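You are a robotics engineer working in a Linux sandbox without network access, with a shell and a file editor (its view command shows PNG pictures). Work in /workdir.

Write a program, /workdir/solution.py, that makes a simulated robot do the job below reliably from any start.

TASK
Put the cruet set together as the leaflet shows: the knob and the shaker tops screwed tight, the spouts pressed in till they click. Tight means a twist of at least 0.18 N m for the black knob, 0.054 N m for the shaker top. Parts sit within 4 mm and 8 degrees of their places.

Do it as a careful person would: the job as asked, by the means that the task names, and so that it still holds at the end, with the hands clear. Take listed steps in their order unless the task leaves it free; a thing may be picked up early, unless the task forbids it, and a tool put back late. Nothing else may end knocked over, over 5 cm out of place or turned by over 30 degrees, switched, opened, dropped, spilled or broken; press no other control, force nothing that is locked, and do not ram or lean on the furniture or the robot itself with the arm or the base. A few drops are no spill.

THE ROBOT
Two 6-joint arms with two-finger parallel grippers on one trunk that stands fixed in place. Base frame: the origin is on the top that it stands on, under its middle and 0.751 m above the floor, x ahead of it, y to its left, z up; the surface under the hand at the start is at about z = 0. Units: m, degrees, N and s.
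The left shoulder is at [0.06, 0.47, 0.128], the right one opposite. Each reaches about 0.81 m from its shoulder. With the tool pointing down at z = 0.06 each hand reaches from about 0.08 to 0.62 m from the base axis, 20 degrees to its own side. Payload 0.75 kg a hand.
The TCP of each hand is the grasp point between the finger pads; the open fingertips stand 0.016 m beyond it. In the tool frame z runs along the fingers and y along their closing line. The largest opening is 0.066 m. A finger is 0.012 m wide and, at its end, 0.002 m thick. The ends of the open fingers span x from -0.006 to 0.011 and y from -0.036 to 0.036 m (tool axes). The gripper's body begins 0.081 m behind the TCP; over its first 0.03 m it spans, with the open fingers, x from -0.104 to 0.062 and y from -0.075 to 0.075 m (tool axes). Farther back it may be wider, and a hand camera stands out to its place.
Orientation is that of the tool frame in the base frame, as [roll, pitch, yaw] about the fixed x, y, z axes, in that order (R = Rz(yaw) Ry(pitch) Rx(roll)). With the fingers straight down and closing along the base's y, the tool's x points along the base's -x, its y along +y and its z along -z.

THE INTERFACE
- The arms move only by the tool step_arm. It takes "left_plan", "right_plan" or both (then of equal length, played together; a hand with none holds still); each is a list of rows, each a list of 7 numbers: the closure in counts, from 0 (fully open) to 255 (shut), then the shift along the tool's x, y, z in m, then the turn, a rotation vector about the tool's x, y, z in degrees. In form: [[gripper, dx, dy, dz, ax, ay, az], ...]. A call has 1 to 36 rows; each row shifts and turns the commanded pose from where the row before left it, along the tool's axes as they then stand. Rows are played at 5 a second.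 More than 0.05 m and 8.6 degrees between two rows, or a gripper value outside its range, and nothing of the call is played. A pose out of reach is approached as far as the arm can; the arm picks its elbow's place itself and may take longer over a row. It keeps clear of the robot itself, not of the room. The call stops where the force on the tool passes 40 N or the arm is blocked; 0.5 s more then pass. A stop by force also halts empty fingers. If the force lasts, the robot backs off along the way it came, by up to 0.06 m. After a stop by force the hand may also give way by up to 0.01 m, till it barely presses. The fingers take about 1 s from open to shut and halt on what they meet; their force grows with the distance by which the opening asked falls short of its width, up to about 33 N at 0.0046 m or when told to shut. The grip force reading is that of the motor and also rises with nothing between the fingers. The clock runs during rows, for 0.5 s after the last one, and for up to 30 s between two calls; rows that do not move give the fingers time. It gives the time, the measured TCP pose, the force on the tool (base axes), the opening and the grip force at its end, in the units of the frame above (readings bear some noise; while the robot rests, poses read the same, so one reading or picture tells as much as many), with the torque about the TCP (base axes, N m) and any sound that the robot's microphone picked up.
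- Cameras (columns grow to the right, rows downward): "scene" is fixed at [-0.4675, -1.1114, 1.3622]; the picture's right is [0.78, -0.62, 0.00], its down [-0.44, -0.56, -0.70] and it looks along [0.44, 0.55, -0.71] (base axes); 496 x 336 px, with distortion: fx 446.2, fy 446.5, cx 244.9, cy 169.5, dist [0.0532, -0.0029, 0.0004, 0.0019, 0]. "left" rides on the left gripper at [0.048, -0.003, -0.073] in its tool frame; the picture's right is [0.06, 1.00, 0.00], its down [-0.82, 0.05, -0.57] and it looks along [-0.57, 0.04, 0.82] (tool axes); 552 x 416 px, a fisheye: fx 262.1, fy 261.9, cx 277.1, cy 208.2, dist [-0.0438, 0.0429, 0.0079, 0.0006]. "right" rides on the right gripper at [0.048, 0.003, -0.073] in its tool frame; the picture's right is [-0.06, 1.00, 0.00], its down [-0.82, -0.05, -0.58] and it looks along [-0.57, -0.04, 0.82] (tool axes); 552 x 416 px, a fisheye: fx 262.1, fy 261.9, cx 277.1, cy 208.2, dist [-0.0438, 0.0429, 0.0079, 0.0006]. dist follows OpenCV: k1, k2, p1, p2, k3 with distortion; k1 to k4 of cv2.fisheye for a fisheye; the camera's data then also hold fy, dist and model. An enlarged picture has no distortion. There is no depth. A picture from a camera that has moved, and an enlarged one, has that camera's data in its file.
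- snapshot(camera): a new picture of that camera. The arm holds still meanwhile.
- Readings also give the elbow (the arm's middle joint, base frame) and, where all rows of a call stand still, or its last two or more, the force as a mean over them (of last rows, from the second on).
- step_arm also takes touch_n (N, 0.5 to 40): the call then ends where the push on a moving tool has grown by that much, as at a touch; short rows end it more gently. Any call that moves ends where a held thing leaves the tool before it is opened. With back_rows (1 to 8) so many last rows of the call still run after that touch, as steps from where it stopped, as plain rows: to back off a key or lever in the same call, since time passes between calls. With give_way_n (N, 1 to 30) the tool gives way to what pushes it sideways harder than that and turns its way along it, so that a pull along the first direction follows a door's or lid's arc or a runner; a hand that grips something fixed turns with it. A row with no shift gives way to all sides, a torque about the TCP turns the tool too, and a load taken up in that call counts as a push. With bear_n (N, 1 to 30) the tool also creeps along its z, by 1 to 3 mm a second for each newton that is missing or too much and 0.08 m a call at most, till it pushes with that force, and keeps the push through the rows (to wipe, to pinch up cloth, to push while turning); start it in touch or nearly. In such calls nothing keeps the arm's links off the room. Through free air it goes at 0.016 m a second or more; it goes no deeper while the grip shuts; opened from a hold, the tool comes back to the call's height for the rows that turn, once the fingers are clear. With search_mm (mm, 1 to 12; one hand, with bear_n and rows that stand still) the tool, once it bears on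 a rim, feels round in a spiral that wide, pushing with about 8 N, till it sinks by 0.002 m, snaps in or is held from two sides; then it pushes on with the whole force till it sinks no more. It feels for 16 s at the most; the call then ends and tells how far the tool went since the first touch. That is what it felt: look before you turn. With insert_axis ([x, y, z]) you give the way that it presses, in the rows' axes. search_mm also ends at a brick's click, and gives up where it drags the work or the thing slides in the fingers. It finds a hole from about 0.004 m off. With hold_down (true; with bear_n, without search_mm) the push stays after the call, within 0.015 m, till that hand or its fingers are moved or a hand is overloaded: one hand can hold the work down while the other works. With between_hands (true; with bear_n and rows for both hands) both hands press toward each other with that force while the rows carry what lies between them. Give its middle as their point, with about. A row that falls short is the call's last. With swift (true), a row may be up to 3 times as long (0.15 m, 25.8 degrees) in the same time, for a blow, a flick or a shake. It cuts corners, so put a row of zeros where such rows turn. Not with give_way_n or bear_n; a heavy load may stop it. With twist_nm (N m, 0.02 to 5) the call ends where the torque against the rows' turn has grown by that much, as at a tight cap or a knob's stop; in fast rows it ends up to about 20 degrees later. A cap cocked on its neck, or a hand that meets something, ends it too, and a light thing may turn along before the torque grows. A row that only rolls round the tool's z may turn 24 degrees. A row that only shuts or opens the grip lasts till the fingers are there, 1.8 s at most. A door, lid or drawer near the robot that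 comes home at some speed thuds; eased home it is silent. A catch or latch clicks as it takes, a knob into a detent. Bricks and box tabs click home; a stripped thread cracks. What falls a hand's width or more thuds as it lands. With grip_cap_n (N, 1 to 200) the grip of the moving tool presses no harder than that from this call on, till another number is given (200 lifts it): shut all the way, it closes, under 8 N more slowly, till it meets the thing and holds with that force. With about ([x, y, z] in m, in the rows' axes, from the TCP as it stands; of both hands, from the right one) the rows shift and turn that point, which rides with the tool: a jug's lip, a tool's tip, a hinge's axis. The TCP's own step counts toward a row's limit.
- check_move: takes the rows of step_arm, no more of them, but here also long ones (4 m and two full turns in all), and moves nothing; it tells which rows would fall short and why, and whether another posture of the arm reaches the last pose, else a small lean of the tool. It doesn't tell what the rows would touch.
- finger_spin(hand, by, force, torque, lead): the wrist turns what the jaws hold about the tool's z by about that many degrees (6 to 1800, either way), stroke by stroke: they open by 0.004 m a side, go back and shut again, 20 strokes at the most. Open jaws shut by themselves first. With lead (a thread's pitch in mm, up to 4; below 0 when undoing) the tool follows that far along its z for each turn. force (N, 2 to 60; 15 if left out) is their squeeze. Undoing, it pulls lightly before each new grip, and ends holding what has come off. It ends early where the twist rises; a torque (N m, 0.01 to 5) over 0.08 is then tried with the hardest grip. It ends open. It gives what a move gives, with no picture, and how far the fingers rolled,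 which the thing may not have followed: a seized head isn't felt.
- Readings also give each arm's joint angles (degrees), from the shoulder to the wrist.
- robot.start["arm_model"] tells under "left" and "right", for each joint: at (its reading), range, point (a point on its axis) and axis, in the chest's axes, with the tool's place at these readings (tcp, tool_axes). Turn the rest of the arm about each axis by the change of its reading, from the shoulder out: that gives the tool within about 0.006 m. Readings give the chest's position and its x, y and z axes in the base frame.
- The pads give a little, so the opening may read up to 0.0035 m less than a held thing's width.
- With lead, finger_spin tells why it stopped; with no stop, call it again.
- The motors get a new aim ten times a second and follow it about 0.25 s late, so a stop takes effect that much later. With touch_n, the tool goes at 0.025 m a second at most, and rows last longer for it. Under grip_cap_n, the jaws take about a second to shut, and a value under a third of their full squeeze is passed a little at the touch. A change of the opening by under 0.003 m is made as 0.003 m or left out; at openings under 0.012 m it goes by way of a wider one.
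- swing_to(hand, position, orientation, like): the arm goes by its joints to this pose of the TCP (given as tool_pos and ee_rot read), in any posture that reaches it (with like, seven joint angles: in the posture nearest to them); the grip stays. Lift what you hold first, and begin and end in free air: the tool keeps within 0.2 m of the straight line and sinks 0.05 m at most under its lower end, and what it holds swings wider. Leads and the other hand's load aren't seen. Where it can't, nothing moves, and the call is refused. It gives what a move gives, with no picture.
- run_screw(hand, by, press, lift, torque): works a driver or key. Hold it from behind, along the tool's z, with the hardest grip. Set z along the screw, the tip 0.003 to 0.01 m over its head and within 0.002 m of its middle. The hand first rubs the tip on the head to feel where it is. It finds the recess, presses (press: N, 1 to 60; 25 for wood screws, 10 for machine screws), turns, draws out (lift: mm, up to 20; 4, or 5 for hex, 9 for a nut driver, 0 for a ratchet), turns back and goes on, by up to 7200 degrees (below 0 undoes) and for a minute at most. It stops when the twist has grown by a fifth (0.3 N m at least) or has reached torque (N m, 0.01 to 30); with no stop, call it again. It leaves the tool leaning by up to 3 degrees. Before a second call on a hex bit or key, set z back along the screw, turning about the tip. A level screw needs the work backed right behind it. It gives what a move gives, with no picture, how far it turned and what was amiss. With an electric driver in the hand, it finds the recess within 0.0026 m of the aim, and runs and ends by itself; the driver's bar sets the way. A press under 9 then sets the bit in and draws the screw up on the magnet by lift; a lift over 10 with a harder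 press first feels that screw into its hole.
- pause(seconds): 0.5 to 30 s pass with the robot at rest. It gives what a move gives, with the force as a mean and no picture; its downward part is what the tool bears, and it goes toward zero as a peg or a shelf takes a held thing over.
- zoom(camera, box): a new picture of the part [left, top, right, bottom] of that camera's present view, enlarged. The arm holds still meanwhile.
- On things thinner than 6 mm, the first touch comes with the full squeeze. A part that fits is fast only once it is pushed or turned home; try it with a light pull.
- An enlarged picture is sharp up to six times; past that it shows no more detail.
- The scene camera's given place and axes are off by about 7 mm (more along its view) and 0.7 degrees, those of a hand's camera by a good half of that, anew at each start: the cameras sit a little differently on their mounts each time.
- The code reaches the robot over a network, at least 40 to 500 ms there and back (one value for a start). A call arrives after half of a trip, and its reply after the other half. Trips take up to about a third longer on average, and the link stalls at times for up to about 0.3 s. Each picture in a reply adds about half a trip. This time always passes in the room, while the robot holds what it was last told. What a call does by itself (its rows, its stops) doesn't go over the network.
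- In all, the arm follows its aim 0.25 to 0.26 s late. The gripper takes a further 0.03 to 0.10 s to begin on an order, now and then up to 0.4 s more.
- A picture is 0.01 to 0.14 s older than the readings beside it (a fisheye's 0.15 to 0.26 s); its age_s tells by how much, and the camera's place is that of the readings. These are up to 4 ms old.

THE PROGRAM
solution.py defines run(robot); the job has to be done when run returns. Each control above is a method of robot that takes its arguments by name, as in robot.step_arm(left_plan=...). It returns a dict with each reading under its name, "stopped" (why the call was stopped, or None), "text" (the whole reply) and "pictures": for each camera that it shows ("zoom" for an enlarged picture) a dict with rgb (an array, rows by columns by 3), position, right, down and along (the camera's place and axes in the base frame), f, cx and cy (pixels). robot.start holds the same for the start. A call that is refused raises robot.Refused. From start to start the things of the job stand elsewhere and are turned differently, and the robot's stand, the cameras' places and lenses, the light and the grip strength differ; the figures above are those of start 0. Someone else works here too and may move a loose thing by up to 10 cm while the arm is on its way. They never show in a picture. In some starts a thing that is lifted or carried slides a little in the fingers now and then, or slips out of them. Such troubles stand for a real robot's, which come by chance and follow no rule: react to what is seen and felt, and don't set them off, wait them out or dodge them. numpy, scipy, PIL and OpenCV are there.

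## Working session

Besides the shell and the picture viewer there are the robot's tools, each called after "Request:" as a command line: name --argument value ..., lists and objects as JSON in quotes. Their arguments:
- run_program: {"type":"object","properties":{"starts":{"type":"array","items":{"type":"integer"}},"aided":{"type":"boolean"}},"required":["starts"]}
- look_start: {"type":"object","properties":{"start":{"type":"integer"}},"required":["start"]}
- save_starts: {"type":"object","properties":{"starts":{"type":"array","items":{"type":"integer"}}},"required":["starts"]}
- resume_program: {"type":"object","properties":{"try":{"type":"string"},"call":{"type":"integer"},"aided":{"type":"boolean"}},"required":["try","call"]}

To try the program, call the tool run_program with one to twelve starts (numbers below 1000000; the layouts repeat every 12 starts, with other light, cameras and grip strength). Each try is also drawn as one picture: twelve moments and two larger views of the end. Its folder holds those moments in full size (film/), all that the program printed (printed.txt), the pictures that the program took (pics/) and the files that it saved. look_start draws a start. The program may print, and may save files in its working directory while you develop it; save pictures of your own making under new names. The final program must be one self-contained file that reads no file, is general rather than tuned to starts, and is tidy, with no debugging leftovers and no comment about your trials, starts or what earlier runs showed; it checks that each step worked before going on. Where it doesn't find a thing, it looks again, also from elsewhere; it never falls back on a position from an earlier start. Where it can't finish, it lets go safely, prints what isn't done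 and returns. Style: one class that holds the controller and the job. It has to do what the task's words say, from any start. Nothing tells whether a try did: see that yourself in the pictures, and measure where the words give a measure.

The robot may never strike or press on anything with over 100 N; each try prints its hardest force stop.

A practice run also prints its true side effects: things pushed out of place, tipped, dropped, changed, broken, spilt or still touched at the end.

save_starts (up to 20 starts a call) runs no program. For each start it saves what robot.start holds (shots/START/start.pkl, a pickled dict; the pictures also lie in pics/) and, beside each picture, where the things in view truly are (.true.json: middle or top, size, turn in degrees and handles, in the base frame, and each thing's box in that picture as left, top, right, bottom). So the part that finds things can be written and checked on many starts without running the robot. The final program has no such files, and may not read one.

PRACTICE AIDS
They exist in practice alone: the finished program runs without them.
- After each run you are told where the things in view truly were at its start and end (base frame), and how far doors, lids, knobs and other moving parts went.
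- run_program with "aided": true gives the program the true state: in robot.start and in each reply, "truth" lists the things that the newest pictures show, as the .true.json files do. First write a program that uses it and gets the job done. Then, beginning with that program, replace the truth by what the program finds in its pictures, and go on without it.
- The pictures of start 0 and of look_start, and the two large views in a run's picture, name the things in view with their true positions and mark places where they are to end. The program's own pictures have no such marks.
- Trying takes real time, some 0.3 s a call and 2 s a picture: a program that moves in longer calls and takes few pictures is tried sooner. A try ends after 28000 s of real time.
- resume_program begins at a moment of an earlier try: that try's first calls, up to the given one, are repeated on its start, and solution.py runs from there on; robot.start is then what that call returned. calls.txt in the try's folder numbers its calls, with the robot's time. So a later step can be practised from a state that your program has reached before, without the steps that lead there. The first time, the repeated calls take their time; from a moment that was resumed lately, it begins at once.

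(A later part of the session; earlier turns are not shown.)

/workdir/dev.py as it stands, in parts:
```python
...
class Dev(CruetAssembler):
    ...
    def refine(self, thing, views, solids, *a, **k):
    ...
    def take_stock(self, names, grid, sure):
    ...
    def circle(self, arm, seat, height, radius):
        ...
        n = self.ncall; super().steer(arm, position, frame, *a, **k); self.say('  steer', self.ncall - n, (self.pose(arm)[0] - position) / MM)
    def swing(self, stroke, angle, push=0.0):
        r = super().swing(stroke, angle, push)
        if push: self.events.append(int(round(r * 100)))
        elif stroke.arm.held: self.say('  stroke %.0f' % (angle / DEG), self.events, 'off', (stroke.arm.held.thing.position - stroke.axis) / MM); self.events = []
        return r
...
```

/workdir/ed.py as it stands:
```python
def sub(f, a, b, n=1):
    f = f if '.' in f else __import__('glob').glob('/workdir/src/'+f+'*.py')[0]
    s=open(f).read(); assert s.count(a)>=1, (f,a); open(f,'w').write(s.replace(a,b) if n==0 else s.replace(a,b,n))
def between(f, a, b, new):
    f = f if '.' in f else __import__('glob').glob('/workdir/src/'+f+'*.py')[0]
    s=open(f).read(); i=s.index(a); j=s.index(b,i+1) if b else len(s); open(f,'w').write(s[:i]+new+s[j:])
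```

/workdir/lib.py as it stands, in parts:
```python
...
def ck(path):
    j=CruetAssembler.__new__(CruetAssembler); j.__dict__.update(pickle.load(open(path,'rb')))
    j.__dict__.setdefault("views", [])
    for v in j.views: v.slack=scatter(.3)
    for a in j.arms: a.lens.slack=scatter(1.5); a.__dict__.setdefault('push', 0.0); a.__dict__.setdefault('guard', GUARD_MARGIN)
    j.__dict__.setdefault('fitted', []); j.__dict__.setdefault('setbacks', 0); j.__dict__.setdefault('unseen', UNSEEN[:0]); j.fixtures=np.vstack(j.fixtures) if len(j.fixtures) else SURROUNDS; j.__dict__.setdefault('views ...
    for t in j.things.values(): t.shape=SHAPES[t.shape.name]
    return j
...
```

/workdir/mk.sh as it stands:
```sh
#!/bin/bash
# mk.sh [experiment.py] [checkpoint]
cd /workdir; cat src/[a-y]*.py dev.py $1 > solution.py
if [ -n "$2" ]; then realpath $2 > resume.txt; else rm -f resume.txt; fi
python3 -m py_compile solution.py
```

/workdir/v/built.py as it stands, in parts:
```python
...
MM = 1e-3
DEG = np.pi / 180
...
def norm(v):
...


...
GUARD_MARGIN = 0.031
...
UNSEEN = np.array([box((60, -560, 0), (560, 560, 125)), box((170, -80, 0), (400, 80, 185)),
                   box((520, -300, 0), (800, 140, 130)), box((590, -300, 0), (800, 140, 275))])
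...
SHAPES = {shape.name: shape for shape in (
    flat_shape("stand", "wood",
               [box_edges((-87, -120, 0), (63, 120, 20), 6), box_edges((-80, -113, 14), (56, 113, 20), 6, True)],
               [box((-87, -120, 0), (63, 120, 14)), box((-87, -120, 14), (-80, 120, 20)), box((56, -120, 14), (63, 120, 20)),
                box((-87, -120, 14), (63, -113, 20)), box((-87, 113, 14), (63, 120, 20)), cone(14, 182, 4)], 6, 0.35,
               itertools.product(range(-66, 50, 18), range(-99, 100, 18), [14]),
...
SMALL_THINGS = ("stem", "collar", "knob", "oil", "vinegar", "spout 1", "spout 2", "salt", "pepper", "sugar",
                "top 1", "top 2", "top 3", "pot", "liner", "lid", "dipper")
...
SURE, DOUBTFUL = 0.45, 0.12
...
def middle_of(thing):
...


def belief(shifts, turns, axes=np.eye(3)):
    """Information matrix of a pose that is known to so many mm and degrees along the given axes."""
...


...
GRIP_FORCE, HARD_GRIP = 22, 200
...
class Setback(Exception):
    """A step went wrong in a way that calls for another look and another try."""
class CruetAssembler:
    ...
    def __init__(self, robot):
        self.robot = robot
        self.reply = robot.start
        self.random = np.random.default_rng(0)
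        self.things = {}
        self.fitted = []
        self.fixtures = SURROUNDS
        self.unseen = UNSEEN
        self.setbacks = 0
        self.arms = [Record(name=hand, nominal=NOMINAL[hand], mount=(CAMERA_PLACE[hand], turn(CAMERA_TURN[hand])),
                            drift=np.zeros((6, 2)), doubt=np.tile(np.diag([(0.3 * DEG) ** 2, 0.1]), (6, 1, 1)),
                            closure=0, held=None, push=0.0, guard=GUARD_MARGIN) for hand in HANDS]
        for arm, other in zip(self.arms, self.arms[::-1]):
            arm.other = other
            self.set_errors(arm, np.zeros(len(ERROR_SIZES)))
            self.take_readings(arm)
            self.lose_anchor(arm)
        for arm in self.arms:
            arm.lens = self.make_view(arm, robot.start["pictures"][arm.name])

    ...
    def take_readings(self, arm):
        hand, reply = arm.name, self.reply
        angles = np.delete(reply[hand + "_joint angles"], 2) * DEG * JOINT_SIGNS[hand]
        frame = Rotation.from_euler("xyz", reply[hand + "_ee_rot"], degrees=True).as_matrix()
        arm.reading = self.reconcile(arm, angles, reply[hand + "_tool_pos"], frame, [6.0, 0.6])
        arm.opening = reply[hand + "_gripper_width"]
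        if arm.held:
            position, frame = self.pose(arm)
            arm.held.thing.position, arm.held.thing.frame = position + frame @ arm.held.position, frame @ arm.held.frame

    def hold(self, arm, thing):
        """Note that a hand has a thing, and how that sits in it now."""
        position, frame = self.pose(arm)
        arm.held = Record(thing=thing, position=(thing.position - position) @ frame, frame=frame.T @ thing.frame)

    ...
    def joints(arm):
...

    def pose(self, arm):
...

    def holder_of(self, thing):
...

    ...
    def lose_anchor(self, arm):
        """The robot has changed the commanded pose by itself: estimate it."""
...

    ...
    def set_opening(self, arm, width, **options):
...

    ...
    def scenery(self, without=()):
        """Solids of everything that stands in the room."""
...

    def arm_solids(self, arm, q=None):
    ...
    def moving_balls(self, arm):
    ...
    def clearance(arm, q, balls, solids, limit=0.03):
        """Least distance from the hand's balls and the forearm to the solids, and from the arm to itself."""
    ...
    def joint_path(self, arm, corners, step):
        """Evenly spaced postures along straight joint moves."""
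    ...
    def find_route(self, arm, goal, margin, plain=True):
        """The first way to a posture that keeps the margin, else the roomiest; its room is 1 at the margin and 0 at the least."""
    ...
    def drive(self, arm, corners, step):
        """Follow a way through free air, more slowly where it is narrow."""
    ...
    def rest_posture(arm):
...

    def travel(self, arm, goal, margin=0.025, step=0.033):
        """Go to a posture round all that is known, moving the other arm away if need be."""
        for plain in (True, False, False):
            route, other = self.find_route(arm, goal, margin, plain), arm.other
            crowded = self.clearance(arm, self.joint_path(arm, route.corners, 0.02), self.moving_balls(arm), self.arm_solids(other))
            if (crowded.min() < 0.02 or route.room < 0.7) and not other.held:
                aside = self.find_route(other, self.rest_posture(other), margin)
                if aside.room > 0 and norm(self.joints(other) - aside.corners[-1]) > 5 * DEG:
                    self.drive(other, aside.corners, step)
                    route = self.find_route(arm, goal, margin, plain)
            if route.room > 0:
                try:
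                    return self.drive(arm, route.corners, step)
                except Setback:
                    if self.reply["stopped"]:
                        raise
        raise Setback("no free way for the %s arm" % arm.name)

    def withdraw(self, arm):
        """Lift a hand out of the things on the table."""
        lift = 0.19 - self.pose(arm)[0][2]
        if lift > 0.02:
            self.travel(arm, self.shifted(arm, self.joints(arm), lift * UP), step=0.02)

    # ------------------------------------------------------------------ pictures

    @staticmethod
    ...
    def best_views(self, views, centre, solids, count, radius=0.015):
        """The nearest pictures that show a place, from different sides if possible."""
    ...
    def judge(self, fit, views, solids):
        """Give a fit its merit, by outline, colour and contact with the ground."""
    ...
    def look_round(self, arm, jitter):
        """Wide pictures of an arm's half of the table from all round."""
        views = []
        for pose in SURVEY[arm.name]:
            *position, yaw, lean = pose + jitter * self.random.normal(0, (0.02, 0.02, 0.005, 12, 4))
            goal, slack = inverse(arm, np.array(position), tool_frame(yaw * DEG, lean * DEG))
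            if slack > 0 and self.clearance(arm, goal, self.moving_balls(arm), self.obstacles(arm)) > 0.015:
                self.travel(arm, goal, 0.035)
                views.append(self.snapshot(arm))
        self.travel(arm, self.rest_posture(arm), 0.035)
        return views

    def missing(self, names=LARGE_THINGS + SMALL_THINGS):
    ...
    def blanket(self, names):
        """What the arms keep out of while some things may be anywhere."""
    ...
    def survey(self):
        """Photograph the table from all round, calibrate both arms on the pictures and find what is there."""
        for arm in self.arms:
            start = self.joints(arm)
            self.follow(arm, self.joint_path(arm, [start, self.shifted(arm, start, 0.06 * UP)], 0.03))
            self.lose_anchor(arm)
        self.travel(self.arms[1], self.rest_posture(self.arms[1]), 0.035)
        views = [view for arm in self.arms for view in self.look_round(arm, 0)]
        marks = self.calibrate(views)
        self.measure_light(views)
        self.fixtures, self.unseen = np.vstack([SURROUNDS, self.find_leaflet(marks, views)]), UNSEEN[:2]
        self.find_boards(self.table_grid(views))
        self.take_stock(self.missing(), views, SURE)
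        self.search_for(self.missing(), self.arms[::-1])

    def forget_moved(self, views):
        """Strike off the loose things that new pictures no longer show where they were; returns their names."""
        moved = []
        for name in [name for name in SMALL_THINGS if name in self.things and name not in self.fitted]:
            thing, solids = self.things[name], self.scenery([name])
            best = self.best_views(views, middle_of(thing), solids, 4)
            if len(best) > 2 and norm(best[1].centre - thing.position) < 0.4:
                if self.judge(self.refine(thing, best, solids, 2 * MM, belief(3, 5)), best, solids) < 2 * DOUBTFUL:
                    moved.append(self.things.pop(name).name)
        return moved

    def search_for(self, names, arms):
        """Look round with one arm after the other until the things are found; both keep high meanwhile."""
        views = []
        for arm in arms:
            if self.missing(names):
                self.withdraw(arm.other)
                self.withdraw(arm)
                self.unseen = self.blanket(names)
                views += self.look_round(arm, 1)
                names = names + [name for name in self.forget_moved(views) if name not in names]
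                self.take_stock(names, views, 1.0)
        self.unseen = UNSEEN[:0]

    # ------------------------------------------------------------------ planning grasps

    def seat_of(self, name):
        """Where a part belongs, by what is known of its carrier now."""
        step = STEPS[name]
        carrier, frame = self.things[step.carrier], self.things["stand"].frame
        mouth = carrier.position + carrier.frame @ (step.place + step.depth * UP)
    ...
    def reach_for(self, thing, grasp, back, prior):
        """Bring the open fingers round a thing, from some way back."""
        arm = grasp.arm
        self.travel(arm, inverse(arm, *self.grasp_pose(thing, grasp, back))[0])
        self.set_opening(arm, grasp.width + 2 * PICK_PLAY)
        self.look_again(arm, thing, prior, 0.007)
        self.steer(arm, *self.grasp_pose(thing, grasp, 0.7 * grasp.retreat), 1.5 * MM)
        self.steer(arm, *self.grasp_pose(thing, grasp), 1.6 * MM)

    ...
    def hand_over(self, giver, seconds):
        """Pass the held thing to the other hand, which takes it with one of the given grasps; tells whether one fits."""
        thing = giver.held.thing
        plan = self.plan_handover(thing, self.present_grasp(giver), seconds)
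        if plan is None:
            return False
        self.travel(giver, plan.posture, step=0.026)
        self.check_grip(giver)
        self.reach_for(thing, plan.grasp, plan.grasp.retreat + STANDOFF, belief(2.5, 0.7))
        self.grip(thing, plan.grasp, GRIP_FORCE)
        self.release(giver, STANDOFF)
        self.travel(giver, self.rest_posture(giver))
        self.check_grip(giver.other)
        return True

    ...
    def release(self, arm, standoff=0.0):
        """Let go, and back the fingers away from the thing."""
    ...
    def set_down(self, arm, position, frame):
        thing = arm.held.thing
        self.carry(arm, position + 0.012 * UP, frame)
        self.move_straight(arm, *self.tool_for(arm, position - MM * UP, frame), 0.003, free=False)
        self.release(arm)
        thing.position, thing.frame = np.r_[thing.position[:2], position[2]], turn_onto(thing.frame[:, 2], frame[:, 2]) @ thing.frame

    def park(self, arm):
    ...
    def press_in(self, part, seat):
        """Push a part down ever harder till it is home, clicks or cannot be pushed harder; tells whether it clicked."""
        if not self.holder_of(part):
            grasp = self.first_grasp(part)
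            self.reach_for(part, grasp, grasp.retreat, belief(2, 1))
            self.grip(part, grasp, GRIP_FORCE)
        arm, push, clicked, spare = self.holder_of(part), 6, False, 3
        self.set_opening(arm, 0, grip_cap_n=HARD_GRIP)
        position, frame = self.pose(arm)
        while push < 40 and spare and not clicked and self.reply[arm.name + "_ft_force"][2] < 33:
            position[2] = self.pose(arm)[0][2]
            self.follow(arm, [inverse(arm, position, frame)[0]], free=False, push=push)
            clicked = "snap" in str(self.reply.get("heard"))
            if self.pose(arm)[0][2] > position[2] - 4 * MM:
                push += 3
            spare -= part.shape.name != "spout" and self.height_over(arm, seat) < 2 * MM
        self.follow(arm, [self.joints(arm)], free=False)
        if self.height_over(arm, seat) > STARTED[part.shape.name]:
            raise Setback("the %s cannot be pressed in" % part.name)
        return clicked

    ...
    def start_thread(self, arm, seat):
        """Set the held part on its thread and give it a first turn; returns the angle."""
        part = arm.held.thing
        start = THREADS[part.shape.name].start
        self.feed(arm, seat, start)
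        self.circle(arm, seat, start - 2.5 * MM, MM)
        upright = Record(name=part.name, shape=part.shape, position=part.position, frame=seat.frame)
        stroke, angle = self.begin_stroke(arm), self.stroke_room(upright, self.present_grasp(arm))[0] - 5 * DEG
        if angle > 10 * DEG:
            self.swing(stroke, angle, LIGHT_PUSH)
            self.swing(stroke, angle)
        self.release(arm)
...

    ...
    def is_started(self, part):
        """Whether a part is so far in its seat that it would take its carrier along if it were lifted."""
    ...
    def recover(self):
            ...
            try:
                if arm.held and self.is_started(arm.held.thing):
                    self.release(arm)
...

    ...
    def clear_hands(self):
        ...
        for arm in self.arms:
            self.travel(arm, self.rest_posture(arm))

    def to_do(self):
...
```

```bash
cd /workdir; python3 - <<'E'
from ed import *
sub('b_m','arm.held = Record(thing=thing, position=(thing.position - position) @ frame, frame=frame.T @ thing.frame)','arm.held = Record(thing=thing, position=(thing.position - position) @ frame, frame=frame.T @ thing.frame, engaged=False)')
sub('b_m','''                self.lose_anchor(arm)
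                arm.guard +=''','''                self.lose_anchor(arm)
                arm.other.anchored = False
                arm.guard +=''')
between('b_m','    def travel(','    def withdraw','''    def travel(self, arm, goal, margin=0.025, step=0.033):
        """Go to a posture round all that is known, moving the other arm away if need be."""
        for plain in (True, False, False):
            route, other = self.find_route(arm, goal, margin, plain), arm.other
            crowded = self.clearance(arm, self.joint_path(arm, route.corners, 0.02), self.moving_balls(arm), self.arm_solids(other))
            try:
                if (crowded.min() < 0.02 or route.room < 0.7) and not other.held and not self.at_rest(other):
                    aside = self.find_route(other, self.rest_posture(other), margin)
                    if aside.room > 0:
                        self.drive(other, aside.corners, step)
                        route = self.find_route(arm, goal, margin, plain)
                if route.room > 0:
                    return self.drive(arm, route.corners, step)
            except Setback:
                if self.reply["stopped"]:
                    raise
        raise Setback("no free way for the %s arm" % arm.name)

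    def at_rest(self, arm):
        return norm(self.joints(arm) - self.rest_posture(arm)) < 5 * DEG

    def rest(self, arm, margin=0.025):
        if not self.at_rest(arm):
            self.travel(arm, self.rest_posture(arm), margin)

''')
sub('d_s','''        self.travel(arm, self.rest_posture(arm), 0.035)''','''        self.rest(arm, 0.035)''')
sub('d_s','self.travel(self.arms[1], self.rest_posture(self.arms[1]), 0.035)','self.rest(self.arms[1], 0.035)')
sub('f_h','self.travel(giver, self.rest_posture(giver))','self.rest(giver)')
sub('h_j','self.travel(arm, self.rest_posture(arm))','self.rest(arm)')
sub('g_s','''        position, frame = self.pose(arm)
        return Record(arm=arm, axis''','''        position, frame = self.pose(arm)
        arm.held.engaged = True
        return Record(arm=arm, axis''')
sub('g_s','''    def swing(self''','''    def end_stroke(self, stroke):
        """Let go of a turned part; the hand turns back first if it cannot leave from where it is."""
        try:
            self.release(stroke.arm)
        except Setback:
            self.swing(stroke, 0.0)
            self.release(stroke.arm)

    def swing(self''')
sub('g_s','''        self.circle(arm, seat, start - 2.5 * MM, MM)
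''','''        self.circle(arm, seat, start - 2.5 * MM, MM)
        self.rest(arm.other)
''')
sub('g_s','''        self.release(arm)
        return stroke.angle
''','''        turned = stroke.angle
        self.end_stroke(stroke)
        return turned
''')
sub('g_s','''        arm = grasp.arm
        self.reach_for(part''','''        arm = grasp.arm
        self.rest(arm.other)
        self.reach_for(part''')
sub('g_s','''        self.release(arm)
        if not tight''','''        self.end_stroke(stroke)
        if not tight''')
sub('f_h','''        self.set_opening(arm, 0, grip_cap_n=HARD_GRIP)
        position, frame = self.pose(arm)
        while push''','''        self.set_opening(arm, 0, grip_cap_n=HARD_GRIP)
        arm.held.engaged = True
        position, frame = self.pose(arm)
        while push''')
sub('h_j','if arm.held and self.is_started(arm.held.thing):','if arm.held and (arm.held.engaged or self.is_started(arm.held.thing)):')
between('d_s','    def forget_moved(',None,'''    def forget_moved(self, views):
        """Strike off the loose things that new pictures no longer show where they were; returns them by name."""
        moved = {}
        for name in [name for name in SMALL_THINGS if name in self.things and name not in self.fitted]:
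            thing, solids = self.things[name], self.scenery([name])
            best = self.best_views(views, middle_of(thing), solids, 4)
            if len(best) > 2 and norm(best[1].centre - thing.position) < 0.4 and not self.holder_of(thing):
                fit = self.refine(thing, best, solids, 2 * MM, belief(3, 5))
                if self.judge(fit, best, solids) < 2 * DOUBTFUL and fit.support < 0.5:
                    moved[name] = self.things.pop(name)
        return moved

    def search_for(self, names, arms):
        """Look round with one arm after the other until the things are found; both keep high meanwhile.

        Other things that have left their places are searched for too, and stay obstacles there if they are not found.
        """
        views, moved = [], {}
        try:
            for arm in arms:
                if self.missing(names + list(moved)) and not arm.held:
                    self.withdraw(arm.other)
                    self.withdraw(arm)
                    self.unseen = self.blanket(names)
                    views += self.look_round(arm, 1)
                    moved.update(self.forget_moved(views))
                    self.take_stock(list(dict.fromkeys(names + list(moved) + self.missing(SMALL_THINGS))), views, 1.0)
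        finally:
            self.things, self.unseen = {**moved, **self.things}, UNSEEN[:0]
''')
sub('lib.py',"a.__dict__.setdefault('guard', GUARD_MARGIN)","a.__dict__.setdefault('guard', GUARD_MARGIN); a.held and a.held.__dict__.setdefault('engaged',False)")
E
cat dev.py | cut -c1-260; cat xf.py
```

```text
# ---- development harness (not part of the final program)
import re, os, sys, pickle, json, time, traceback, copy
np.set_printoptions(precision=1, suppress=True, linewidth=190)
cv2.setNumThreads(1)
NAMES={'cruet stand':'stand','holed rack':'rack','wooden stem':'stem','white collar':'collar','oil bottle':'oil','vinegar bottle':'vinegar','salt caster':'salt','pepper caster':'pepper','sugar caster':'sugar','mustard pot':'pot','blue liner':'liner','mustard l
def short_text(r): return ' '.join(l for l in r['text'].split('\n') if not re.match(r'(left|right)_|time_s|chest|truth', l))[:300]
class Dev(CruetAssembler):
    def __init__(self, robot):
        self.ncall = 0; self.truth = {}; self.trace = []; self.page = 0; self.out = open('out.txt', 'w'); self.events = []; self.t0 = robot.start['time_s']
        self.note_truth(robot.start); self.resumed = os.path.exists('/workdir/resume.txt') and robot.start['time_s'] > 1
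        if self.resumed:
            self.__dict__.update(pickle.load(open(open('/workdir/resume.txt').read().strip(), 'rb'))); self.robot = robot; self.page = 0
            self.__dict__.pop('views', None); self.__dict__.setdefault('setbacks', 0); self.__dict__.setdefault('unseen', UNSEEN[:0])
            if isinstance(self.fixtures, list): self.fixtures = np.vstack(self.fixtures + [SURROUNDS])
            self.fitted = [n for n in self.fitted if n != 'stand']
            for t in self.things.values(): t.shape = SHAPES[t.shape.name]
        else:
            super().__init__(robot)
    def note_truth(self, reply):
        seen = {}
        for t in reply.get('truth') or []: seen.setdefault(NAMES.get(t['name'], t['name']), []).append(t)
        for n, L in seen.items():
            old = [u for u in self.truth.get(n, []) if n in ('top', 'spout') and all(norm(np.array(u['centre']) - t['centre']) > .02 for t in L)]
            self.truth[n] = (L + old)[:{'top': 3, 'spout': 2}.get(n, 1) + 2 * (n in ('top', 'spout'))]
    def true_off(self, thing):
        L = self.truth.get(thing.shape.name)
        if not L: return ''
        t = min(L, key=lambda t: norm(middle_of(thing) - t['centre'])); return 'TRUE %s tilt %s' % ((t['centre'] - middle_of(thing)) / MM, t.get('tilt'))
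    def true_seat(self, name):
        if 'stand' not in self.truth or shape_of(name).name not in self.truth: return ''
        s = self.truth['stand'][0]; F = turn_about(2, (s['yaw'] + 90) * DEG); p = np.array(s['centre']) - F @ SHAPES['stand'].middle; n = name
        while n != 'stand': p = p + F @ STEPS[n].place; n = STEPS[n].carrier
        p = p + F @ shape_of(name).middle; t = min(self.truth[shape_of(name).name], key=lambda t: norm(p - t['centre']))
        return '%s %s t%s' % (name, np.round((t['centre'] - p) / MM).astype(int).tolist(), t.get('tilt'))
    def say(self, *a):
        print('[%d %.0fs c%.0f]' % (self.ncall, self.reply['time_s'], time.process_time()), *a, file=self.out, flush=True)
    def call(self, name, **k):
        self.ncall += 1
        if self.reply['time_s'] - self.t0 > globals().get('CAP', 4500): self.say('TIME CAP'); raise KeyboardInterrupt
        r = super().call(name, **k); self.note_truth(r)
        if r.get('heard'): self.say('SOUND', r['heard'])
        if r.get('stopped') or 'out of reach' in r['text']:
            self.say('STOP', name, sys._getframe(3).f_code.co_name, sys._getframe(4).f_code.co_name, r.get('stopped'), '|', short_text(r), *[self.pose(a)[0] / MM for a in self.arms])
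        return r
    def make_view(self, arm, picture):
        v = super().make_view(arm, picture)
        rec = {**vars(v), 'rgb': None, 'arm': arm.name, 'postures': [(a.name, r, o) for a, r, o in v.postures], 'key': (tuple(np.round(picture['position'], 4)), round(picture['cx'], 1)), 'call': self.ncall, 'truth': copy.deepcopy(self.truth)}
        v.call = self.ncall; pickle.dump(rec, open('views.pkl', 'ab')); return v
    def checkpoint(self, tag):
        state = {k: v for k, v in self.__dict__.items() if k not in ('robot', 'out', 'resumed', 'trace', 'events', 't0')}
        state['reply'] = {k: v for k, v in self.reply.items() if k != 'pictures'}
        pickle.dump(state, open('ck_%04d_%s.pkl' % (self.ncall, tag.replace(' ', '')), 'wb')); self.flush_trace()
    def picture(self, view, fit, solids, shift=0, size=240):
        sh = fit.shape; c = middle_of(fit); rad = sh.reach * 1.3 + .008
        if view.dist is None:
            rays = bearings(view, np.array([[276., 276], [276, 0], [0, 276], [276, 552], [552, 276]])) @ view.frame.T; r2 = np.tan(angle_between(rays[1:], rays[0]).mean()) * norm(c - view.centre)
            if r2 < rad: c = view.centre + rays[0] * norm(c - view.centre); rad = r2
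        ax = frame_along(c - view.centre); m = np.linspace(-rad, rad, size); P = c - m[None, :, None] * ax[:, 0] - m[:, None, None] * ax[:, 1]
        im = (255 * (self.sample(view.rgb, project(view, P))[:, :, ::-1] / 255.) ** .7).astype(np.uint8).copy()
        p = self.seen_outline(fit, view, solids)[0] + shift
        l = (p - view.centre) @ ax; uv = -l[:, :2] / l[:, 2:] * norm(c - view.centre) / rad * (size - 1) / 2 + (size - 1) / 2
        for q in uv: cv2.circle(im, tuple(np.round(q * 16).astype(int).tolist()), 14, (255, 0, 255), -1, cv2.LINE_AA, 4)
        return im
    def show(self, fit, views, solids, tag, last=9):
        for v, (sft, _), t in list(zip(views, fit.shifts, fit.tally))[-last:]:
            im = self.picture(v, fit, solids, sft)
            cv2.putText(im, '%d %s %s %s %.2f' % (self.ncall, tag, fit.shape.name, v.arm.name[0], t[0] / (t[1] + 1e-9)), (2, 11), 0, .4, (0, 255, 255), 1)
            os.makedirs('tr', exist_ok=True); cv2.imwrite('tr/%04d_%04d_%s.jpg' % (self.ncall, self.page, tag), im, [1, 88]); self.page += 1
    def flush_trace(self): pass
    def refine(self, thing, views, solids, *a, **k):
        fit = super().refine(thing, views, solids, *a, **k); who = sys._getframe(1).f_code.co_name
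        if who == 'look_again': who = sys._getframe(2).f_code.co_name
        if who in ('fit_near', '<listcomp>'): self.last_fit = (views, solids)
        elif who not in ('<genexpr>', 'find_boards', 'forget_moved'):
            self.show(fit, views, solids, who[:8], 2 if who == 'sight_in' else 9)
            self.say('  ', who, thing.shape.name, 'sup %.2f n %.0f' % (fit.support, fit.tally[:, 1].sum()), 'd', (middle_of(fit) - middle_of(thing)) / MM, 'rot', turn_vector(fit.frame @ thing.frame.T) / DEG, 'sh', norm(np.array([u[0] for u in fit.shifts])) / M
        return fit
    def fit_near(self, shape, centre, *a, **k):
        fit = super().fit_near(shape, centre, *a, **k); who = sys._getframe(1).f_code.co_name
        if fit is not None:
            views, solids = self.__dict__.pop('last_fit')
            if who != 'candidates':
                self.show(fit, views, solids, who[:8])
                self.say('  ', who, shape.name, 'merit %.2f lead %.2f sup %.2f' % (fit.merit, getattr(fit, 'lead', 0), fit.support), 'd', (middle_of(fit) - centre) / MM, 'tilt %.0f' % (angle_between(fit.frame[:, 2], UP) / DEG), self.true_off(fit))
        elif who != 'candidates': self.say('  ', who, shape.name, 'NO VIEWS')
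        return fit
    def take_stock(self, names, grid, sure):
        known = set(self.things); super().take_stock(names, grid, sure)
        self.say('STOCK missing', self.missing(names), ', '.join('%s %.0f' % (n, 100 * t.merit) for n, t in self.things.items() if n not in known))
        for n, t in self.things.items():
            if n not in known and self.truth.get(t.shape.name) and min(norm(middle_of(t) - u['centre']) for u in self.truth[t.shape.name]) > .012: self.say('WRONG', n, middle_of(t) / MM, self.true_off(t))
    def calibrate(self, views):
        marks = super().calibrate(views); self.say('errors', *[a.errors[:6] / DEG for a in self.arms], len(marks))
        if os.path.exists('/workdir/keep_views'): pickle.dump({**{k: v for k, v in self.__dict__.items() if k not in ('robot', 'out', 'reply')}, 'views': views, 'marks': marks}, open('survey.pkl', 'wb'))
        return marks
    def search_for(self, names, arms):
        if self.missing(names): self.say('SEARCH', names)
        super().search_for(names, arms)
    def survey(self):
        if not self.resumed: super().survey(); self.checkpoint('survey')
    def place_stand(self):
        if not self.fitted: self.say('===== stand'); super().place_stand(); self.checkpoint('stand')
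    def fit_part(self, name):
        self.say('=====', name, self.setbacks); super().fit_part(name); self.say('DONE', name, self.true_seat(name)); self.checkpoint(name)
        if name == globals().get('LAST'): raise KeyboardInterrupt
    def persist(self, task, *a):
        def guarded(*a):
            try: return task(*a)
            except Setback: raise
            except Exception as e: self.say('CRASH', traceback.format_exc()[-700:]); raise Setback('crash') from None
        return super().persist(guarded, *a)
    def report(self, setback):
        self.say('SETBACK', setback, '@', '>'.join(f.name for f in traceback.extract_tb(setback.__traceback__)[3:])); self.checkpoint('setback'); super().report(setback)
    def pick(self, thing, g):
        self.say('pick', thing.name, g.arm.name, 'lean', g.lean, 'h %.0f touch %.0f merit %.2f' % (g.height / MM, g.touch / MM, g.merit), 'at', thing.position / MM, 'z', (thing.frame @ g.frame)[:, 2] * 10)
        super().pick(thing, g); self.say('  width %.1f force %.1f' % (g.arm.opening / MM, self.reply[g.arm.name + '_finger_force']))
    def lower(self, arm, seat, height, step):
        r = super().lower(arm, seat, height, step); t = arm.held.thing
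        self.say('  lower to %.1f short %.1f' % (height / MM, r / MM), 'off', (t.position - seat.position)[:2] / MM, 'F', self.reply[arm.name + '_ft_force']); return r
    def circle(self, arm, seat, height, radius):
        r = super().circle(arm, seat, height, radius); t = arm.held.thing
        self.say('  circle %.1f at %.1f short %.1f' % (radius / MM, height / MM, r / MM), 'off', (t.position - seat.position)[:2] / MM, 'F', self.reply[arm.name + '_ft_force']); return r
    def steer(self, arm, position, frame, *a, **k):
        n = self.ncall; super().steer(arm, position, frame, *a, **k); self.say('  steer', self.ncall - n, (self.pose(arm)[0] - position) / MM)
    def swing(self, stroke, angle, push=0.0):
        r = super().swing(stroke, angle, push)
        if push: self.events.append(int(round(r * 100)))
        elif stroke.arm.held: self.say('  stroke %.0f' % (angle / DEG), self.events, 'off', (stroke.arm.held.thing.position - stroke.axis) / MM); self.events = []
        return r
    def plan_strokes(self, part):
        g = super().plan_strokes(part); self.say('  strokes', g.arm.name, 'lean', g.lean, 'h %.0f touch %.0f stroke %.0f' % (g.height / MM, g.touch / MM, g.stroke / DEG)); return g
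    def plan_handover(self, thing, first, seconds):
        p = super().plan_handover(thing, first, seconds)
        self.say('  handover', first.arm.name, first.lean, 'h %.0f' % (first.height / MM), '->', p and (p.grasp.lean, round(p.grasp.height / MM), forward(first.arm, p.posture)[0] / MM)); return p
    def seen_height(self, name):
        r = super().seen_height(name); self.say('  seen height %.1f' % (r / MM)); return r
    def press_in(self, part, seat):
        z = part.position[2]; n = self.ncall; r = super().press_in(part, seat); self.say('  pressed', r, 'sank %.1f' % ((z - part.position[2]) / MM), 'to %.1f' % ((part.position - seat.position)[2] / MM), self.ncall - n); return r
    def park(self, arm):
        self.say('PARK', arm.held.thing.name); super().park(arm)
    def film(self, arm, centre, radius, tag=''):
        v = self.zoom(arm, centre, radius); cv2.imwrite('film_%04d_%s.jpg' % (self.ncall, tag), v.rgb[:, :, ::-1]); return v
def harness(body):
    def run(robot):
        d = Dev(robot)
        try: body(d)
        except KeyboardInterrupt: pass
        except Exception: d.say('CRASH', traceback.format_exc()[-900:])
        d.say('END fitted', len(d.fitted), '; '.join(s for s in map(d.true_seat, d.fitted) if re.search(r'[3-9]\d*[],]|\d\d|t[4-9]', s[s.find('['):]))); d.checkpoint('end')
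    return run
run = harness(Dev.assemble)
```

```bash
cd /workdir; python3 - <<'E'
from ed import *
sub('d_s','''                    self.take_stock(list(dict.fromkeys(names + list(moved) + self.missing(SMALL_THINGS))), views, 1.0)
''','''                    self.take_stock(list(dict.fromkeys(names + self.missing(self.to_do()))), views, 1.0)
''')
sub('dev.py',"            for t in self.things.values(): t.shape = SHAPES[t.shape.name]\n","            for t in self.things.values(): t.shape = SHAPES[t.shape.name]\n            for a in self.arms:\n                if a.held: a.held.__dict__.setdefault('engaged', False)\n")
E
for r in runs/042_*; do echo $r $(ls $r/pics/*.png | wc -l) pics, $(tail -1 $r/out.txt | cut -c1-40), $(stat -c %y $r/views.pkl | cut -c12-19) first $(stat -c %y $r/pics/$(ls $r/pics | head -1) | cut -c12-19) $(stat -c %y $r/ck_*survey* | cut -c12-19); done; head -3 runs/042_start18/calls.txt | cut -c1-200; awk '{print $4}' runs/042_start18/calls.txt | cut -d'(' -f1 | sort | uniq -c | sort -rn | head -5; ls runs/042_start18/pics | sed 's/[0-9]*_//' | sort | uniq -c; df -h /workdir | tail -1; du -sh runs; nproc; free -m
```

```text
runs/042_start13 337 pics, [1184 2899s c300] END fitted 13 sugar [1, first 00:00:00 10:36:44
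runs/042_start14 475 pics, [1320 3098s c455] END fitted 9 , first 00:00:00 10:38:45
runs/042_start15 188 pics, [453 1200s c244] END fitted 0 , first 00:00:00 10:37:37
runs/042_start16 296 pics, [670 1693s c302] END fitted 1 , first 00:00:00 10:35:46
runs/042_start17 261 pics, [550 1480s c334] END fitted 0 , first 00:00:00 10:36:54
runs/042_start18 325 pics, [1273 2581s c270] END fitted 18 top 1 [-, first 00:00:00 10:33:38
1 1.8 s step_arm
2 3.6 s step_arm
3 4.6 s swing_to
    947 step_arm
    259 zoom
     63 snapshot
      2 swing_to
      2 pause
     35 left.json
     35 left.png
     30 right.json
     30 right.png
      1 scene.json
      1 scene.png
    259 zoom.json
    259 zoom.png
/dev/vda        252G  5.4G   76G   7% /
3.5G	runs
2
               total        used        free      shared  buff/cache   available
Mem:            3984         352        3337          13         532        3632
Swap:              0           0           0stat: cannot statx 'runs/042_start13/views.pkl': No such file or directory
stat: cannot statx 'runs/042_start14/views.pkl': No such file or directory
stat: cannot statx 'runs/042_start15/views.pkl': No such file or directory
stat: cannot statx 'runs/042_start16/views.pkl': No such file or directory
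stat: cannot statx 'runs/042_start17/views.pkl': No such file or directory
stat: cannot statx 'runs/042_start18/views.pkl': No such file or directory
```

```bash
cd /workdir; rm -f keep_views; ./mk.sh xf.py
```

```text
(no output)
```

Request:
run_program --starts '[19,20,21,22,23,24]' --aided true

```text
start 19: the program ran to its end; ended at 2222 s after 1105 calls; force stops 0; side effects: none; picture: runs/043_start19/film.png
truly, at the start (base frame, m): cruet stand middle [0.352, -0.019, 0.091], turned -177.0 degrees; holed rack middle [0.376, 0.29, 0.036], turned -90.0 degrees; wooden stem middle [0.274, 0.39, 0.058], turned -90.0 degrees; white collar middle [0.28, 0.316, 0.015], turned -1.0 degrees; oil bottle middle [0.43, -0.182, 0.064], turned -113.0 degrees; vinegar bottle middle [0.343, -0.459, 0.022], turned -4.0 degrees; salt caster middle [0.422, -0.32, 0.044], turned 110.0 degrees; pepper caster middle [0.303, -0.258, 0.044], turned -88.0 degrees; sugar caster middle [0.271, -0.325, 0.044], turned -63.0 degrees; mustard pot middle [0.425, -0.256, 0.033], turned -171.0 degrees; blue liner middle [0.274, 0.19, 0.037], turned -90.0 degrees; mustard lid middle [0.18, 0.187, 0.018], turned -71.0 degrees; mustard dipper middle [0.219, -0.34, 0.05], turned -90.0 degrees; black knob middle [0.269, 0.26, 0.027], turned -90.0 degrees; pouring spout middle [0.219, -0.2, 0.038], turned -90.0 degrees; pouring spout middle [0.161, -0.247, 0.016], turned -90.0 degrees
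truly, at the end (base frame, m): cruet stand middle [0.257, 0.01, 0.091], turned -111.0 degrees; holed rack middle [0.257, 0.01, 0.04], turned -110.0 degrees; wooden stem middle [0.269, 0.006, 0.113], turned 72.0 degrees; white collar middle [0.268, 0.006, 0.166], turned -134.0 degrees; oil bottle middle [0.315, 0.065, 0.068], turned 25.0 degrees; vinegar bottle middle [0.264, -0.066, 0.068], turned 96.0 degrees; salt caster middle [0.249, 0.096, 0.048], turned -30.0 degrees; pepper caster middle [0.23, 0.049, 0.048], turned -91.0 degrees; sugar caster middle [0.213, 0.0, 0.048], turned -35.0 degrees; mustard pot middle [0.194, -0.05, 0.037], turned 120.0 degrees; blue liner middle [0.194, -0.05, 0.046], turned -75.0 degrees; mustard lid middle [0.195, -0.049, 0.074], turned -46.0 degrees; mustard dipper middle [0.193, -0.049, 0.078], turned 9.0 degrees; black knob middle [0.269, 0.006, 0.188], turned -86.0 degrees; pouring spout middle [0.264, -0.066, 0.134], turned -83.0 degrees; pouring spout middle [0.315, 0.065, 0.134], turned -49.0 degrees
Setback: the rack does not go into its place

start 20: the program ran to its end; ended at 289 s after 102 calls; force stops 0; side effects: cruet stand is still touched; picture: runs/043_start20/film.png
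truly, at the start (base frame, m): cruet stand middle [0.325, -0.028, 0.091], turned 3.0 degrees; holed rack middle [0.376, 0.29, 0.036], turned -90.0 degrees; wooden stem middle [0.274, 0.39, 0.058], turned -90.0 degrees; white collar middle [0.269, 0.325, 0.015], turned -90.0 degrees; oil bottle middle [0.437, -0.18, 0.064], turned -179.0 degrees; vinegar bottle middle [0.427, -0.347, 0.064], turned 121.0 degrees; salt caster middle [0.336, -0.126, 0.03], turned 169.0 degrees; pepper caster middle [0.323, -0.259, 0.044], turned -37.0 degrees; sugar caster middle [0.315, -0.316, 0.044], turned -92.0 degrees; mustard pot middle [0.399, -0.27, 0.033], turned -90.0 degrees; blue liner middle [0.234, 0.169, 0.037], turned 18.0 degrees; mustard lid middle [0.187, 0.157, 0.018], turned 178.0 degrees; mustard dipper middle [0.219, -0.34, 0.05], turned -90.0 degrees; black knob middle [0.269, 0.26, 0.027], turned -90.0 degrees; pouring spout middle [0.257, -0.267, 0.022], turned 108.0 degrees; pouring spout middle [0.182, -0.286, 0.022], turned -110.0 degrees
truly, at the end (base frame, m): cruet stand middle [0.254, -0.003, 0.116], turned -14.0 degrees; holed rack middle [0.376, 0.29, 0.036], turned -90.0 degrees; wooden stem middle [0.274, 0.39, 0.058], turned -90.0 degrees; white collar middle [0.269, 0.325, 0.015], turned -90.0 degrees; oil bottle middle [0.437, -0.18, 0.064], turned -179.0 degrees; vinegar bottle middle [0.427, -0.347, 0.064], turned 121.0 degrees; salt caster middle [0.332, -0.122, 0.018], turned 180.0 degrees; pepper caster middle [0.323, -0.259, 0.044], turned -37.0 degrees; sugar caster middle [0.315, -0.316, 0.044], turned -92.0 degrees; mustard pot middle [0.399, -0.27, 0.033], turned -90.0 degrees; blue liner middle [0.234, 0.169, 0.037], turned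 18.0 degrees; mustard lid middle [0.187, 0.157, 0.018], turned 178.0 degrees; mustard dipper middle [0.219, -0.34, 0.05], turned -90.0 degrees; black knob middle [0.269, 0.26, 0.027], turned -90.0 degrees; pouring spout middle [0.263, -0.265, 0.022], turned 21.0 degrees; pouring spout middle [-0.074, -0.274, 0.012], turned -170.0 degrees
Setback: the stand does not sit well in the fingers
Setback: the stand does not sit well in the fingers
Setback: the stand does not sit well in the fingers
Setback: the stand does not sit well in the fingers
Setback: the stand does not sit well in the fingers
Setback: the stand does not sit well in the fingers
Giving up (too many setbacks). Not in place: rack, stem, collar, knob, oil, vinegar, spout 1, spout 2, salt, pepper, sugar, top 1, top 2, top 3, pot, liner, lid, dipper.
Setback: there is no room to set the stand down
Setback: there is no room to set the stand down
Setback: there is no room to set the stand down
Setback: there is no room to set the stand down
Setback: there is no room to set the stand down
Setback: there is no room to set the stand down
The hands could not be brought clear.

start 21: the program ran to its end; ended at 372 s after 145 calls; force stops 0; side effects: cruet stand is still touched; picture: runs/043_start21/film.png
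truly, at the start (base frame, m): cruet stand middle [0.335, 0.006, 0.091], turned 167.0 degrees; holed rack middle [0.376, 0.29, 0.036], turned -90.0 degrees; wooden stem middle [0.274, 0.39, 0.058], turned -90.0 degrees; white collar middle [0.269, 0.325, 0.015], turned -90.0 degrees; oil bottle middle [0.396, -0.234, 0.064], turned -36.0 degrees; vinegar bottle middle [0.425, -0.309, 0.064], turned 22.0 degrees; salt caster middle [0.298, -0.438, 0.018], turned -1.0 degrees; pepper caster middle [0.399, -0.384, 0.044], turned 30.0 degrees; sugar caster middle [0.304, -0.303, 0.044], turned 95.0 degrees; mustard pot middle [0.464, -0.143, 0.027], turned 25.0 degrees; blue liner middle [0.233, 0.183, 0.037], turned 18.0 degrees; mustard lid middle [0.17, 0.205, 0.013], turned 52.0 degrees; mustard dipper middle [0.219, -0.34, 0.05], turned -90.0 degrees; black knob middle [0.269, 0.26, 0.027], turned -90.0 degrees; pouring spout middle [0.265, -0.212, 0.022], turned 29.0 degrees; pouring spout middle [0.171, -0.339, 0.013], turned -139.0 degrees
truly, at the end (base frame, m): cruet stand middle [0.25, -0.007, 0.119], turned -104.0 degrees; holed rack middle [0.376, 0.29, 0.036], turned -90.0 degrees; wooden stem middle [0.274, 0.39, 0.058], turned -90.0 degrees; white collar middle [0.269, 0.325, 0.015], turned -90.0 degrees; oil bottle middle [0.396, -0.234, 0.064], turned -36.0 degrees; vinegar bottle middle [0.425, -0.309, 0.064], turned 22.0 degrees; salt caster middle [0.298, -0.438, 0.018], turned -1.0 degrees; pepper caster middle [0.399, -0.384, 0.044], turned 30.0 degrees; sugar caster middle [0.304, -0.303, 0.044], turned 95.0 degrees; mustard pot middle [0.464, -0.143, 0.027], turned 25.0 degrees; blue liner middle [0.233, 0.183, 0.037], turned 18.0 degrees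; mustard lid middle [0.17, 0.205, 0.013], turned 52.0 degrees; mustard dipper middle [0.219, -0.34, 0.05], turned -90.0 degrees; black knob middle [0.269, 0.26, 0.027], turned -90.0 degrees; pouring spout middle [0.265, -0.212, 0.022], turned 29.0 degrees; pouring spout middle [0.171, -0.339, 0.013], turned -139.0 degrees
Setback: the stand does not sit well in the fingers
Setback: the stand does not sit well in the fingers
Setback: the stand does not sit well in the fingers
Setback: the stand does not sit well in the fingers
Setback: the stand does not sit well in the fingers
Setback: the stand does not sit well in the fingers
Giving up (too many setbacks). Not in place: rack, stem, collar, knob, oil, vinegar, spout 1, spout 2, salt, pepper, sugar, top 1, top 2, top 3, pot, liner, lid, dipper.
Setback: there is no room to set the stand down
Setback: there is no room to set the stand down
Setback: there is no room to set the stand down
Setback: there is no room to set the stand down
Setback: there is no room to set the stand down
Setback: there is no room to set the stand down
The hands could not be brought clear.

start 22: the program ran to its end; ended at 833 s after 251 calls; force stops 0; side effects: cruet stand is still touched; picture: runs/043_start22/film.png
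truly, at the start (base frame, m): cruet stand middle [0.253, -0.004, 0.091], turned 155.0 degrees; holed rack middle [0.376, 0.29, 0.036], turned -90.0 degrees; wooden stem middle [0.274, 0.39, 0.058], turned -90.0 degrees; white collar middle [0.269, 0.325, 0.015], turned -90.0 degrees; oil bottle middle [0.38, -0.264, 0.064], turned 164.0 degrees; vinegar bottle middle [0.354, -0.171, 0.064], turned 94.0 degrees; salt caster middle [0.499, -0.172, 0.018], turned -92.0 degrees; pepper caster middle [0.321, -0.283, 0.044], turned -175.0 degrees; sugar caster middle [0.309, -0.345, 0.044], turned -90.0 degrees; mustard pot middle [0.495, -0.289, 0.018], turned 84.0 degrees; blue liner middle [0.274, 0.19, 0.037], turned -90.0 degrees; mustard lid middle [0.209, 0.19, 0.018], turned -90.0 degrees; mustard dipper middle [0.219, -0.34, 0.05], turned -90.0 degrees; black knob middle [0.269, 0.26, 0.027], turned -90.0 degrees; pouring spout middle [0.261, -0.289, 0.022], turned 164.0 degrees; pouring spout middle [0.122, -0.289, 0.012], turned -54.0 degrees
truly, at the end (base frame, m): cruet stand middle [0.259, 0.012, 0.119], turned -109.0 degrees; holed rack middle [0.376, 0.29, 0.036], turned -90.0 degrees; wooden stem middle [0.274, 0.39, 0.058], turned -90.0 degrees; white collar middle [0.269, 0.325, 0.015], turned -90.0 degrees; oil bottle middle [0.38, -0.264, 0.064], turned 164.0 degrees; vinegar bottle middle [0.354, -0.171, 0.064], turned 94.0 degrees; salt caster middle [0.499, -0.172, 0.018], turned -92.0 degrees; pepper caster middle [0.321, -0.283, 0.044], turned -175.0 degrees; sugar caster middle [0.309, -0.345, 0.044], turned -90.0 degrees; mustard pot middle [0.495, -0.289, 0.018], turned 84.0 degrees; blue liner middle [0.274, 0.19, 0.037], turned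 -90.0 degrees; mustard lid middle [0.209, 0.19, 0.018], turned -90.0 degrees; mustard dipper middle [0.219, -0.34, 0.05], turned -90.0 degrees; black knob middle [0.269, 0.26, 0.027], turned -90.0 degrees; pouring spout middle [0.261, -0.289, 0.022], turned 164.0 degrees; pouring spout middle [0.122, -0.289, 0.012], turned -54.0 degrees
Setback: the stand does not sit well in the fingers
Setback: the stand does not sit well in the fingers
Setback: the stand does not sit well in the fingers
Setback: the stand does not sit well in the fingers
Setback: the stand does not sit well in the fingers
Setback: the stand does not sit well in the fingers
Giving up (too many setbacks). Not in place: rack, stem, collar, knob, oil, vinegar, spout 1, spout 2, salt, pepper, sugar, top 1, top 2, top 3, pot, liner, lid, dipper.
Setback: there is no room to set the stand down
Setback: there is no room to set the stand down
Setback: there is no room to set the stand down
Setback: there is no room to set the stand down
Setback: there is no room to set the stand down
Setback: there is no room to set the stand down
The hands could not be brought clear.

start 23: the program ran to its end; ended at 530 s after 196 calls; force stops 0; side effects: cruet stand is still touched; picture: runs/043_start23/film.png
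truly, at the start (base frame, m): cruet stand middle [0.225, 0.011, 0.091], turned 20.0 degrees; holed rack middle [0.376, 0.29, 0.036], turned -90.0 degrees; wooden stem middle [0.274, 0.39, 0.058], turned -90.0 degrees; white collar middle [0.269, 0.325, 0.015], turned -90.0 degrees; oil bottle middle [0.399, -0.195, 0.064], turned -90.0 degrees; vinegar bottle middle [0.38, -0.363, 0.064], turned 177.0 degrees; salt caster middle [0.316, -0.159, 0.044], turned -160.0 degrees; pepper caster middle [0.335, -0.227, 0.044], turned -75.0 degrees; sugar caster middle [0.283, -0.326, 0.044], turned -7.0 degrees; mustard pot middle [0.398, -0.248, 0.033], turned 90.0 degrees; blue liner middle [0.413, 0.107, 0.014], turned 179.0 degrees; mustard lid middle [0.169, 0.165, 0.012], turned 59.0 degrees; mustard dipper middle [0.219, -0.34, 0.05], turned -90.0 degrees; black knob middle [0.258, 0.235, 0.027], turned 74.0 degrees; pouring spout middle [0.148, -0.219, 0.012], turned 122.0 degrees; pouring spout middle [0.157, -0.323, 0.012], turned -147.0 degrees
truly, at the end (base frame, m): cruet stand middle [0.248, 0.0, 0.121], turned -75.0 degrees; holed rack middle [0.376, 0.29, 0.036], turned -90.0 degrees; wooden stem middle [0.274, 0.39, 0.058], turned -90.0 degrees; white collar middle [0.269, 0.325, 0.015], turned -90.0 degrees; oil bottle middle [0.399, -0.195, 0.064], turned -90.0 degrees; vinegar bottle middle [0.38, -0.363, 0.064], turned 177.0 degrees; salt caster middle [0.316, -0.159, 0.044], turned -160.0 degrees; pepper caster middle [0.335, -0.227, 0.044], turned -75.0 degrees; sugar caster middle [0.283, -0.326, 0.044], turned -7.0 degrees; mustard pot middle [0.398, -0.248, 0.033], turned 90.0 degrees; blue liner middle [0.413, 0.107, 0.014], turned 179.0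 degrees; mustard lid middle [0.169, 0.165, 0.012], turned 59.0 degrees; mustard dipper middle [0.219, -0.34, 0.05], turned -90.0 degrees; black knob middle [0.258, 0.235, 0.027], turned 74.0 degrees; pouring spout middle [0.148, -0.219, 0.012], turned 122.0 degrees; pouring spout middle [0.157, -0.323, 0.012], turned -147.0 degrees
Setback: the stand does not sit well in the fingers
Setback: the stand does not sit well in the fingers
Setback: the stand does not sit well in the fingers
Setback: the stand does not sit well in the fingers
Setback: the stand does not sit well in the fingers
Setback: the stand does not sit well in the fingers
Giving up (too many setbacks). Not in place: rack, stem, collar, knob, oil, vinegar, spout 1, spout 2, salt, pepper, sugar, top 1, top 2, top 3, pot, liner, lid, dipper.
Setback: there is no room to set the stand down
Setback: there is no room to set the stand down
Setback: there is no room to set the stand down
Setback: there is no room to set the stand down
Setback: there is no room to set the stand down
Setback: there is no room to set the stand down
The hands could not be brought clear.

start 24: the program ran to its end; ended at 979 s after 471 calls; force stops 0; side effects: none; picture: runs/043_start24/film.png
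truly, at the start (base frame, m): cruet stand middle [0.282, 0.007, 0.091], turned -92.0 degrees; holed rack middle [0.376, 0.29, 0.036], turned -90.0 degrees; wooden stem middle [0.274, 0.39, 0.058], turned -90.0 degrees; white collar middle [0.269, 0.325, 0.015], turned -90.0 degrees; oil bottle middle [0.419, -0.165, 0.064], turned 56.0 degrees; vinegar bottle middle [0.437, -0.453, 0.022], turned -177.0 degrees; salt caster middle [0.339, -0.18, 0.044], turned -75.0 degrees; pepper caster middle [0.324, -0.256, 0.044], turned 153.0 degrees; sugar caster middle [0.12, -0.344, 0.018], turned -87.0 degrees; mustard pot middle [0.49, -0.246, 0.018], turned -88.0 degrees; blue liner middle [0.257, 0.211, 0.037], turned 113.0 degrees; mustard lid middle [0.205, 0.168, 0.018], turned -93.0 degrees; mustard dipper middle [0.219, -0.34, 0.05], turned -90.0 degrees; black knob middle [0.269, 0.26, 0.027], turned -90.0 degrees; pouring spout middle [0.285, -0.339, 0.022], turned -114.0 degrees; pouring spout middle [0.251, -0.241, 0.022], turned 102.0 degrees
truly, at the end (base frame, m): cruet stand middle [0.264, 0.015, 0.091], turned -104.0 degrees; holed rack middle [0.263, 0.015, 0.04], turned -104.0 degrees; wooden stem middle [0.276, 0.013, 0.113], turned 148.0 degrees; white collar middle [0.275, 0.013, 0.166], turned -180.0 degrees; oil bottle middle [0.313, 0.076, 0.068], turned 94.0 degrees; vinegar bottle middle [0.279, -0.061, 0.068], turned -178.0 degrees; salt caster middle [0.339, -0.18, 0.044], turned -75.0 degrees; pepper caster middle [0.324, -0.256, 0.044], turned 153.0 degrees; sugar caster middle [0.12, -0.344, 0.018], turned -87.0 degrees; mustard pot middle [0.49, -0.246, 0.018], turned -88.0 degrees; blue liner middle [0.257, 0.211, 0.037], turned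 114.0 degrees; mustard lid middle [0.205, 0.168, 0.018], turned -93.0 degrees; mustard dipper middle [0.219, -0.34, 0.05], turned -90.0 degrees; black knob middle [0.275, 0.012, 0.188], turned -85.0 degrees; pouring spout middle [0.284, -0.339, 0.022], turned -167.0 degrees; pouring spout middle [0.251, -0.241, 0.022], turned 154.0 degrees
Setback: there is no way to grip the spout 1
Setback: there is no way to grip the spout 1
Setback: there is no way to grip the spout 1
Setback: there is no way to grip the spout 1
Setback: there is no way to grip the spout 1
Setback: there is no way to grip the spout 1
Giving up (too many setbacks). Not in place: spout 1, spout 2, salt, pepper, sugar, top 1, top 2, top 3, pot, liner, lid, dipper.
```

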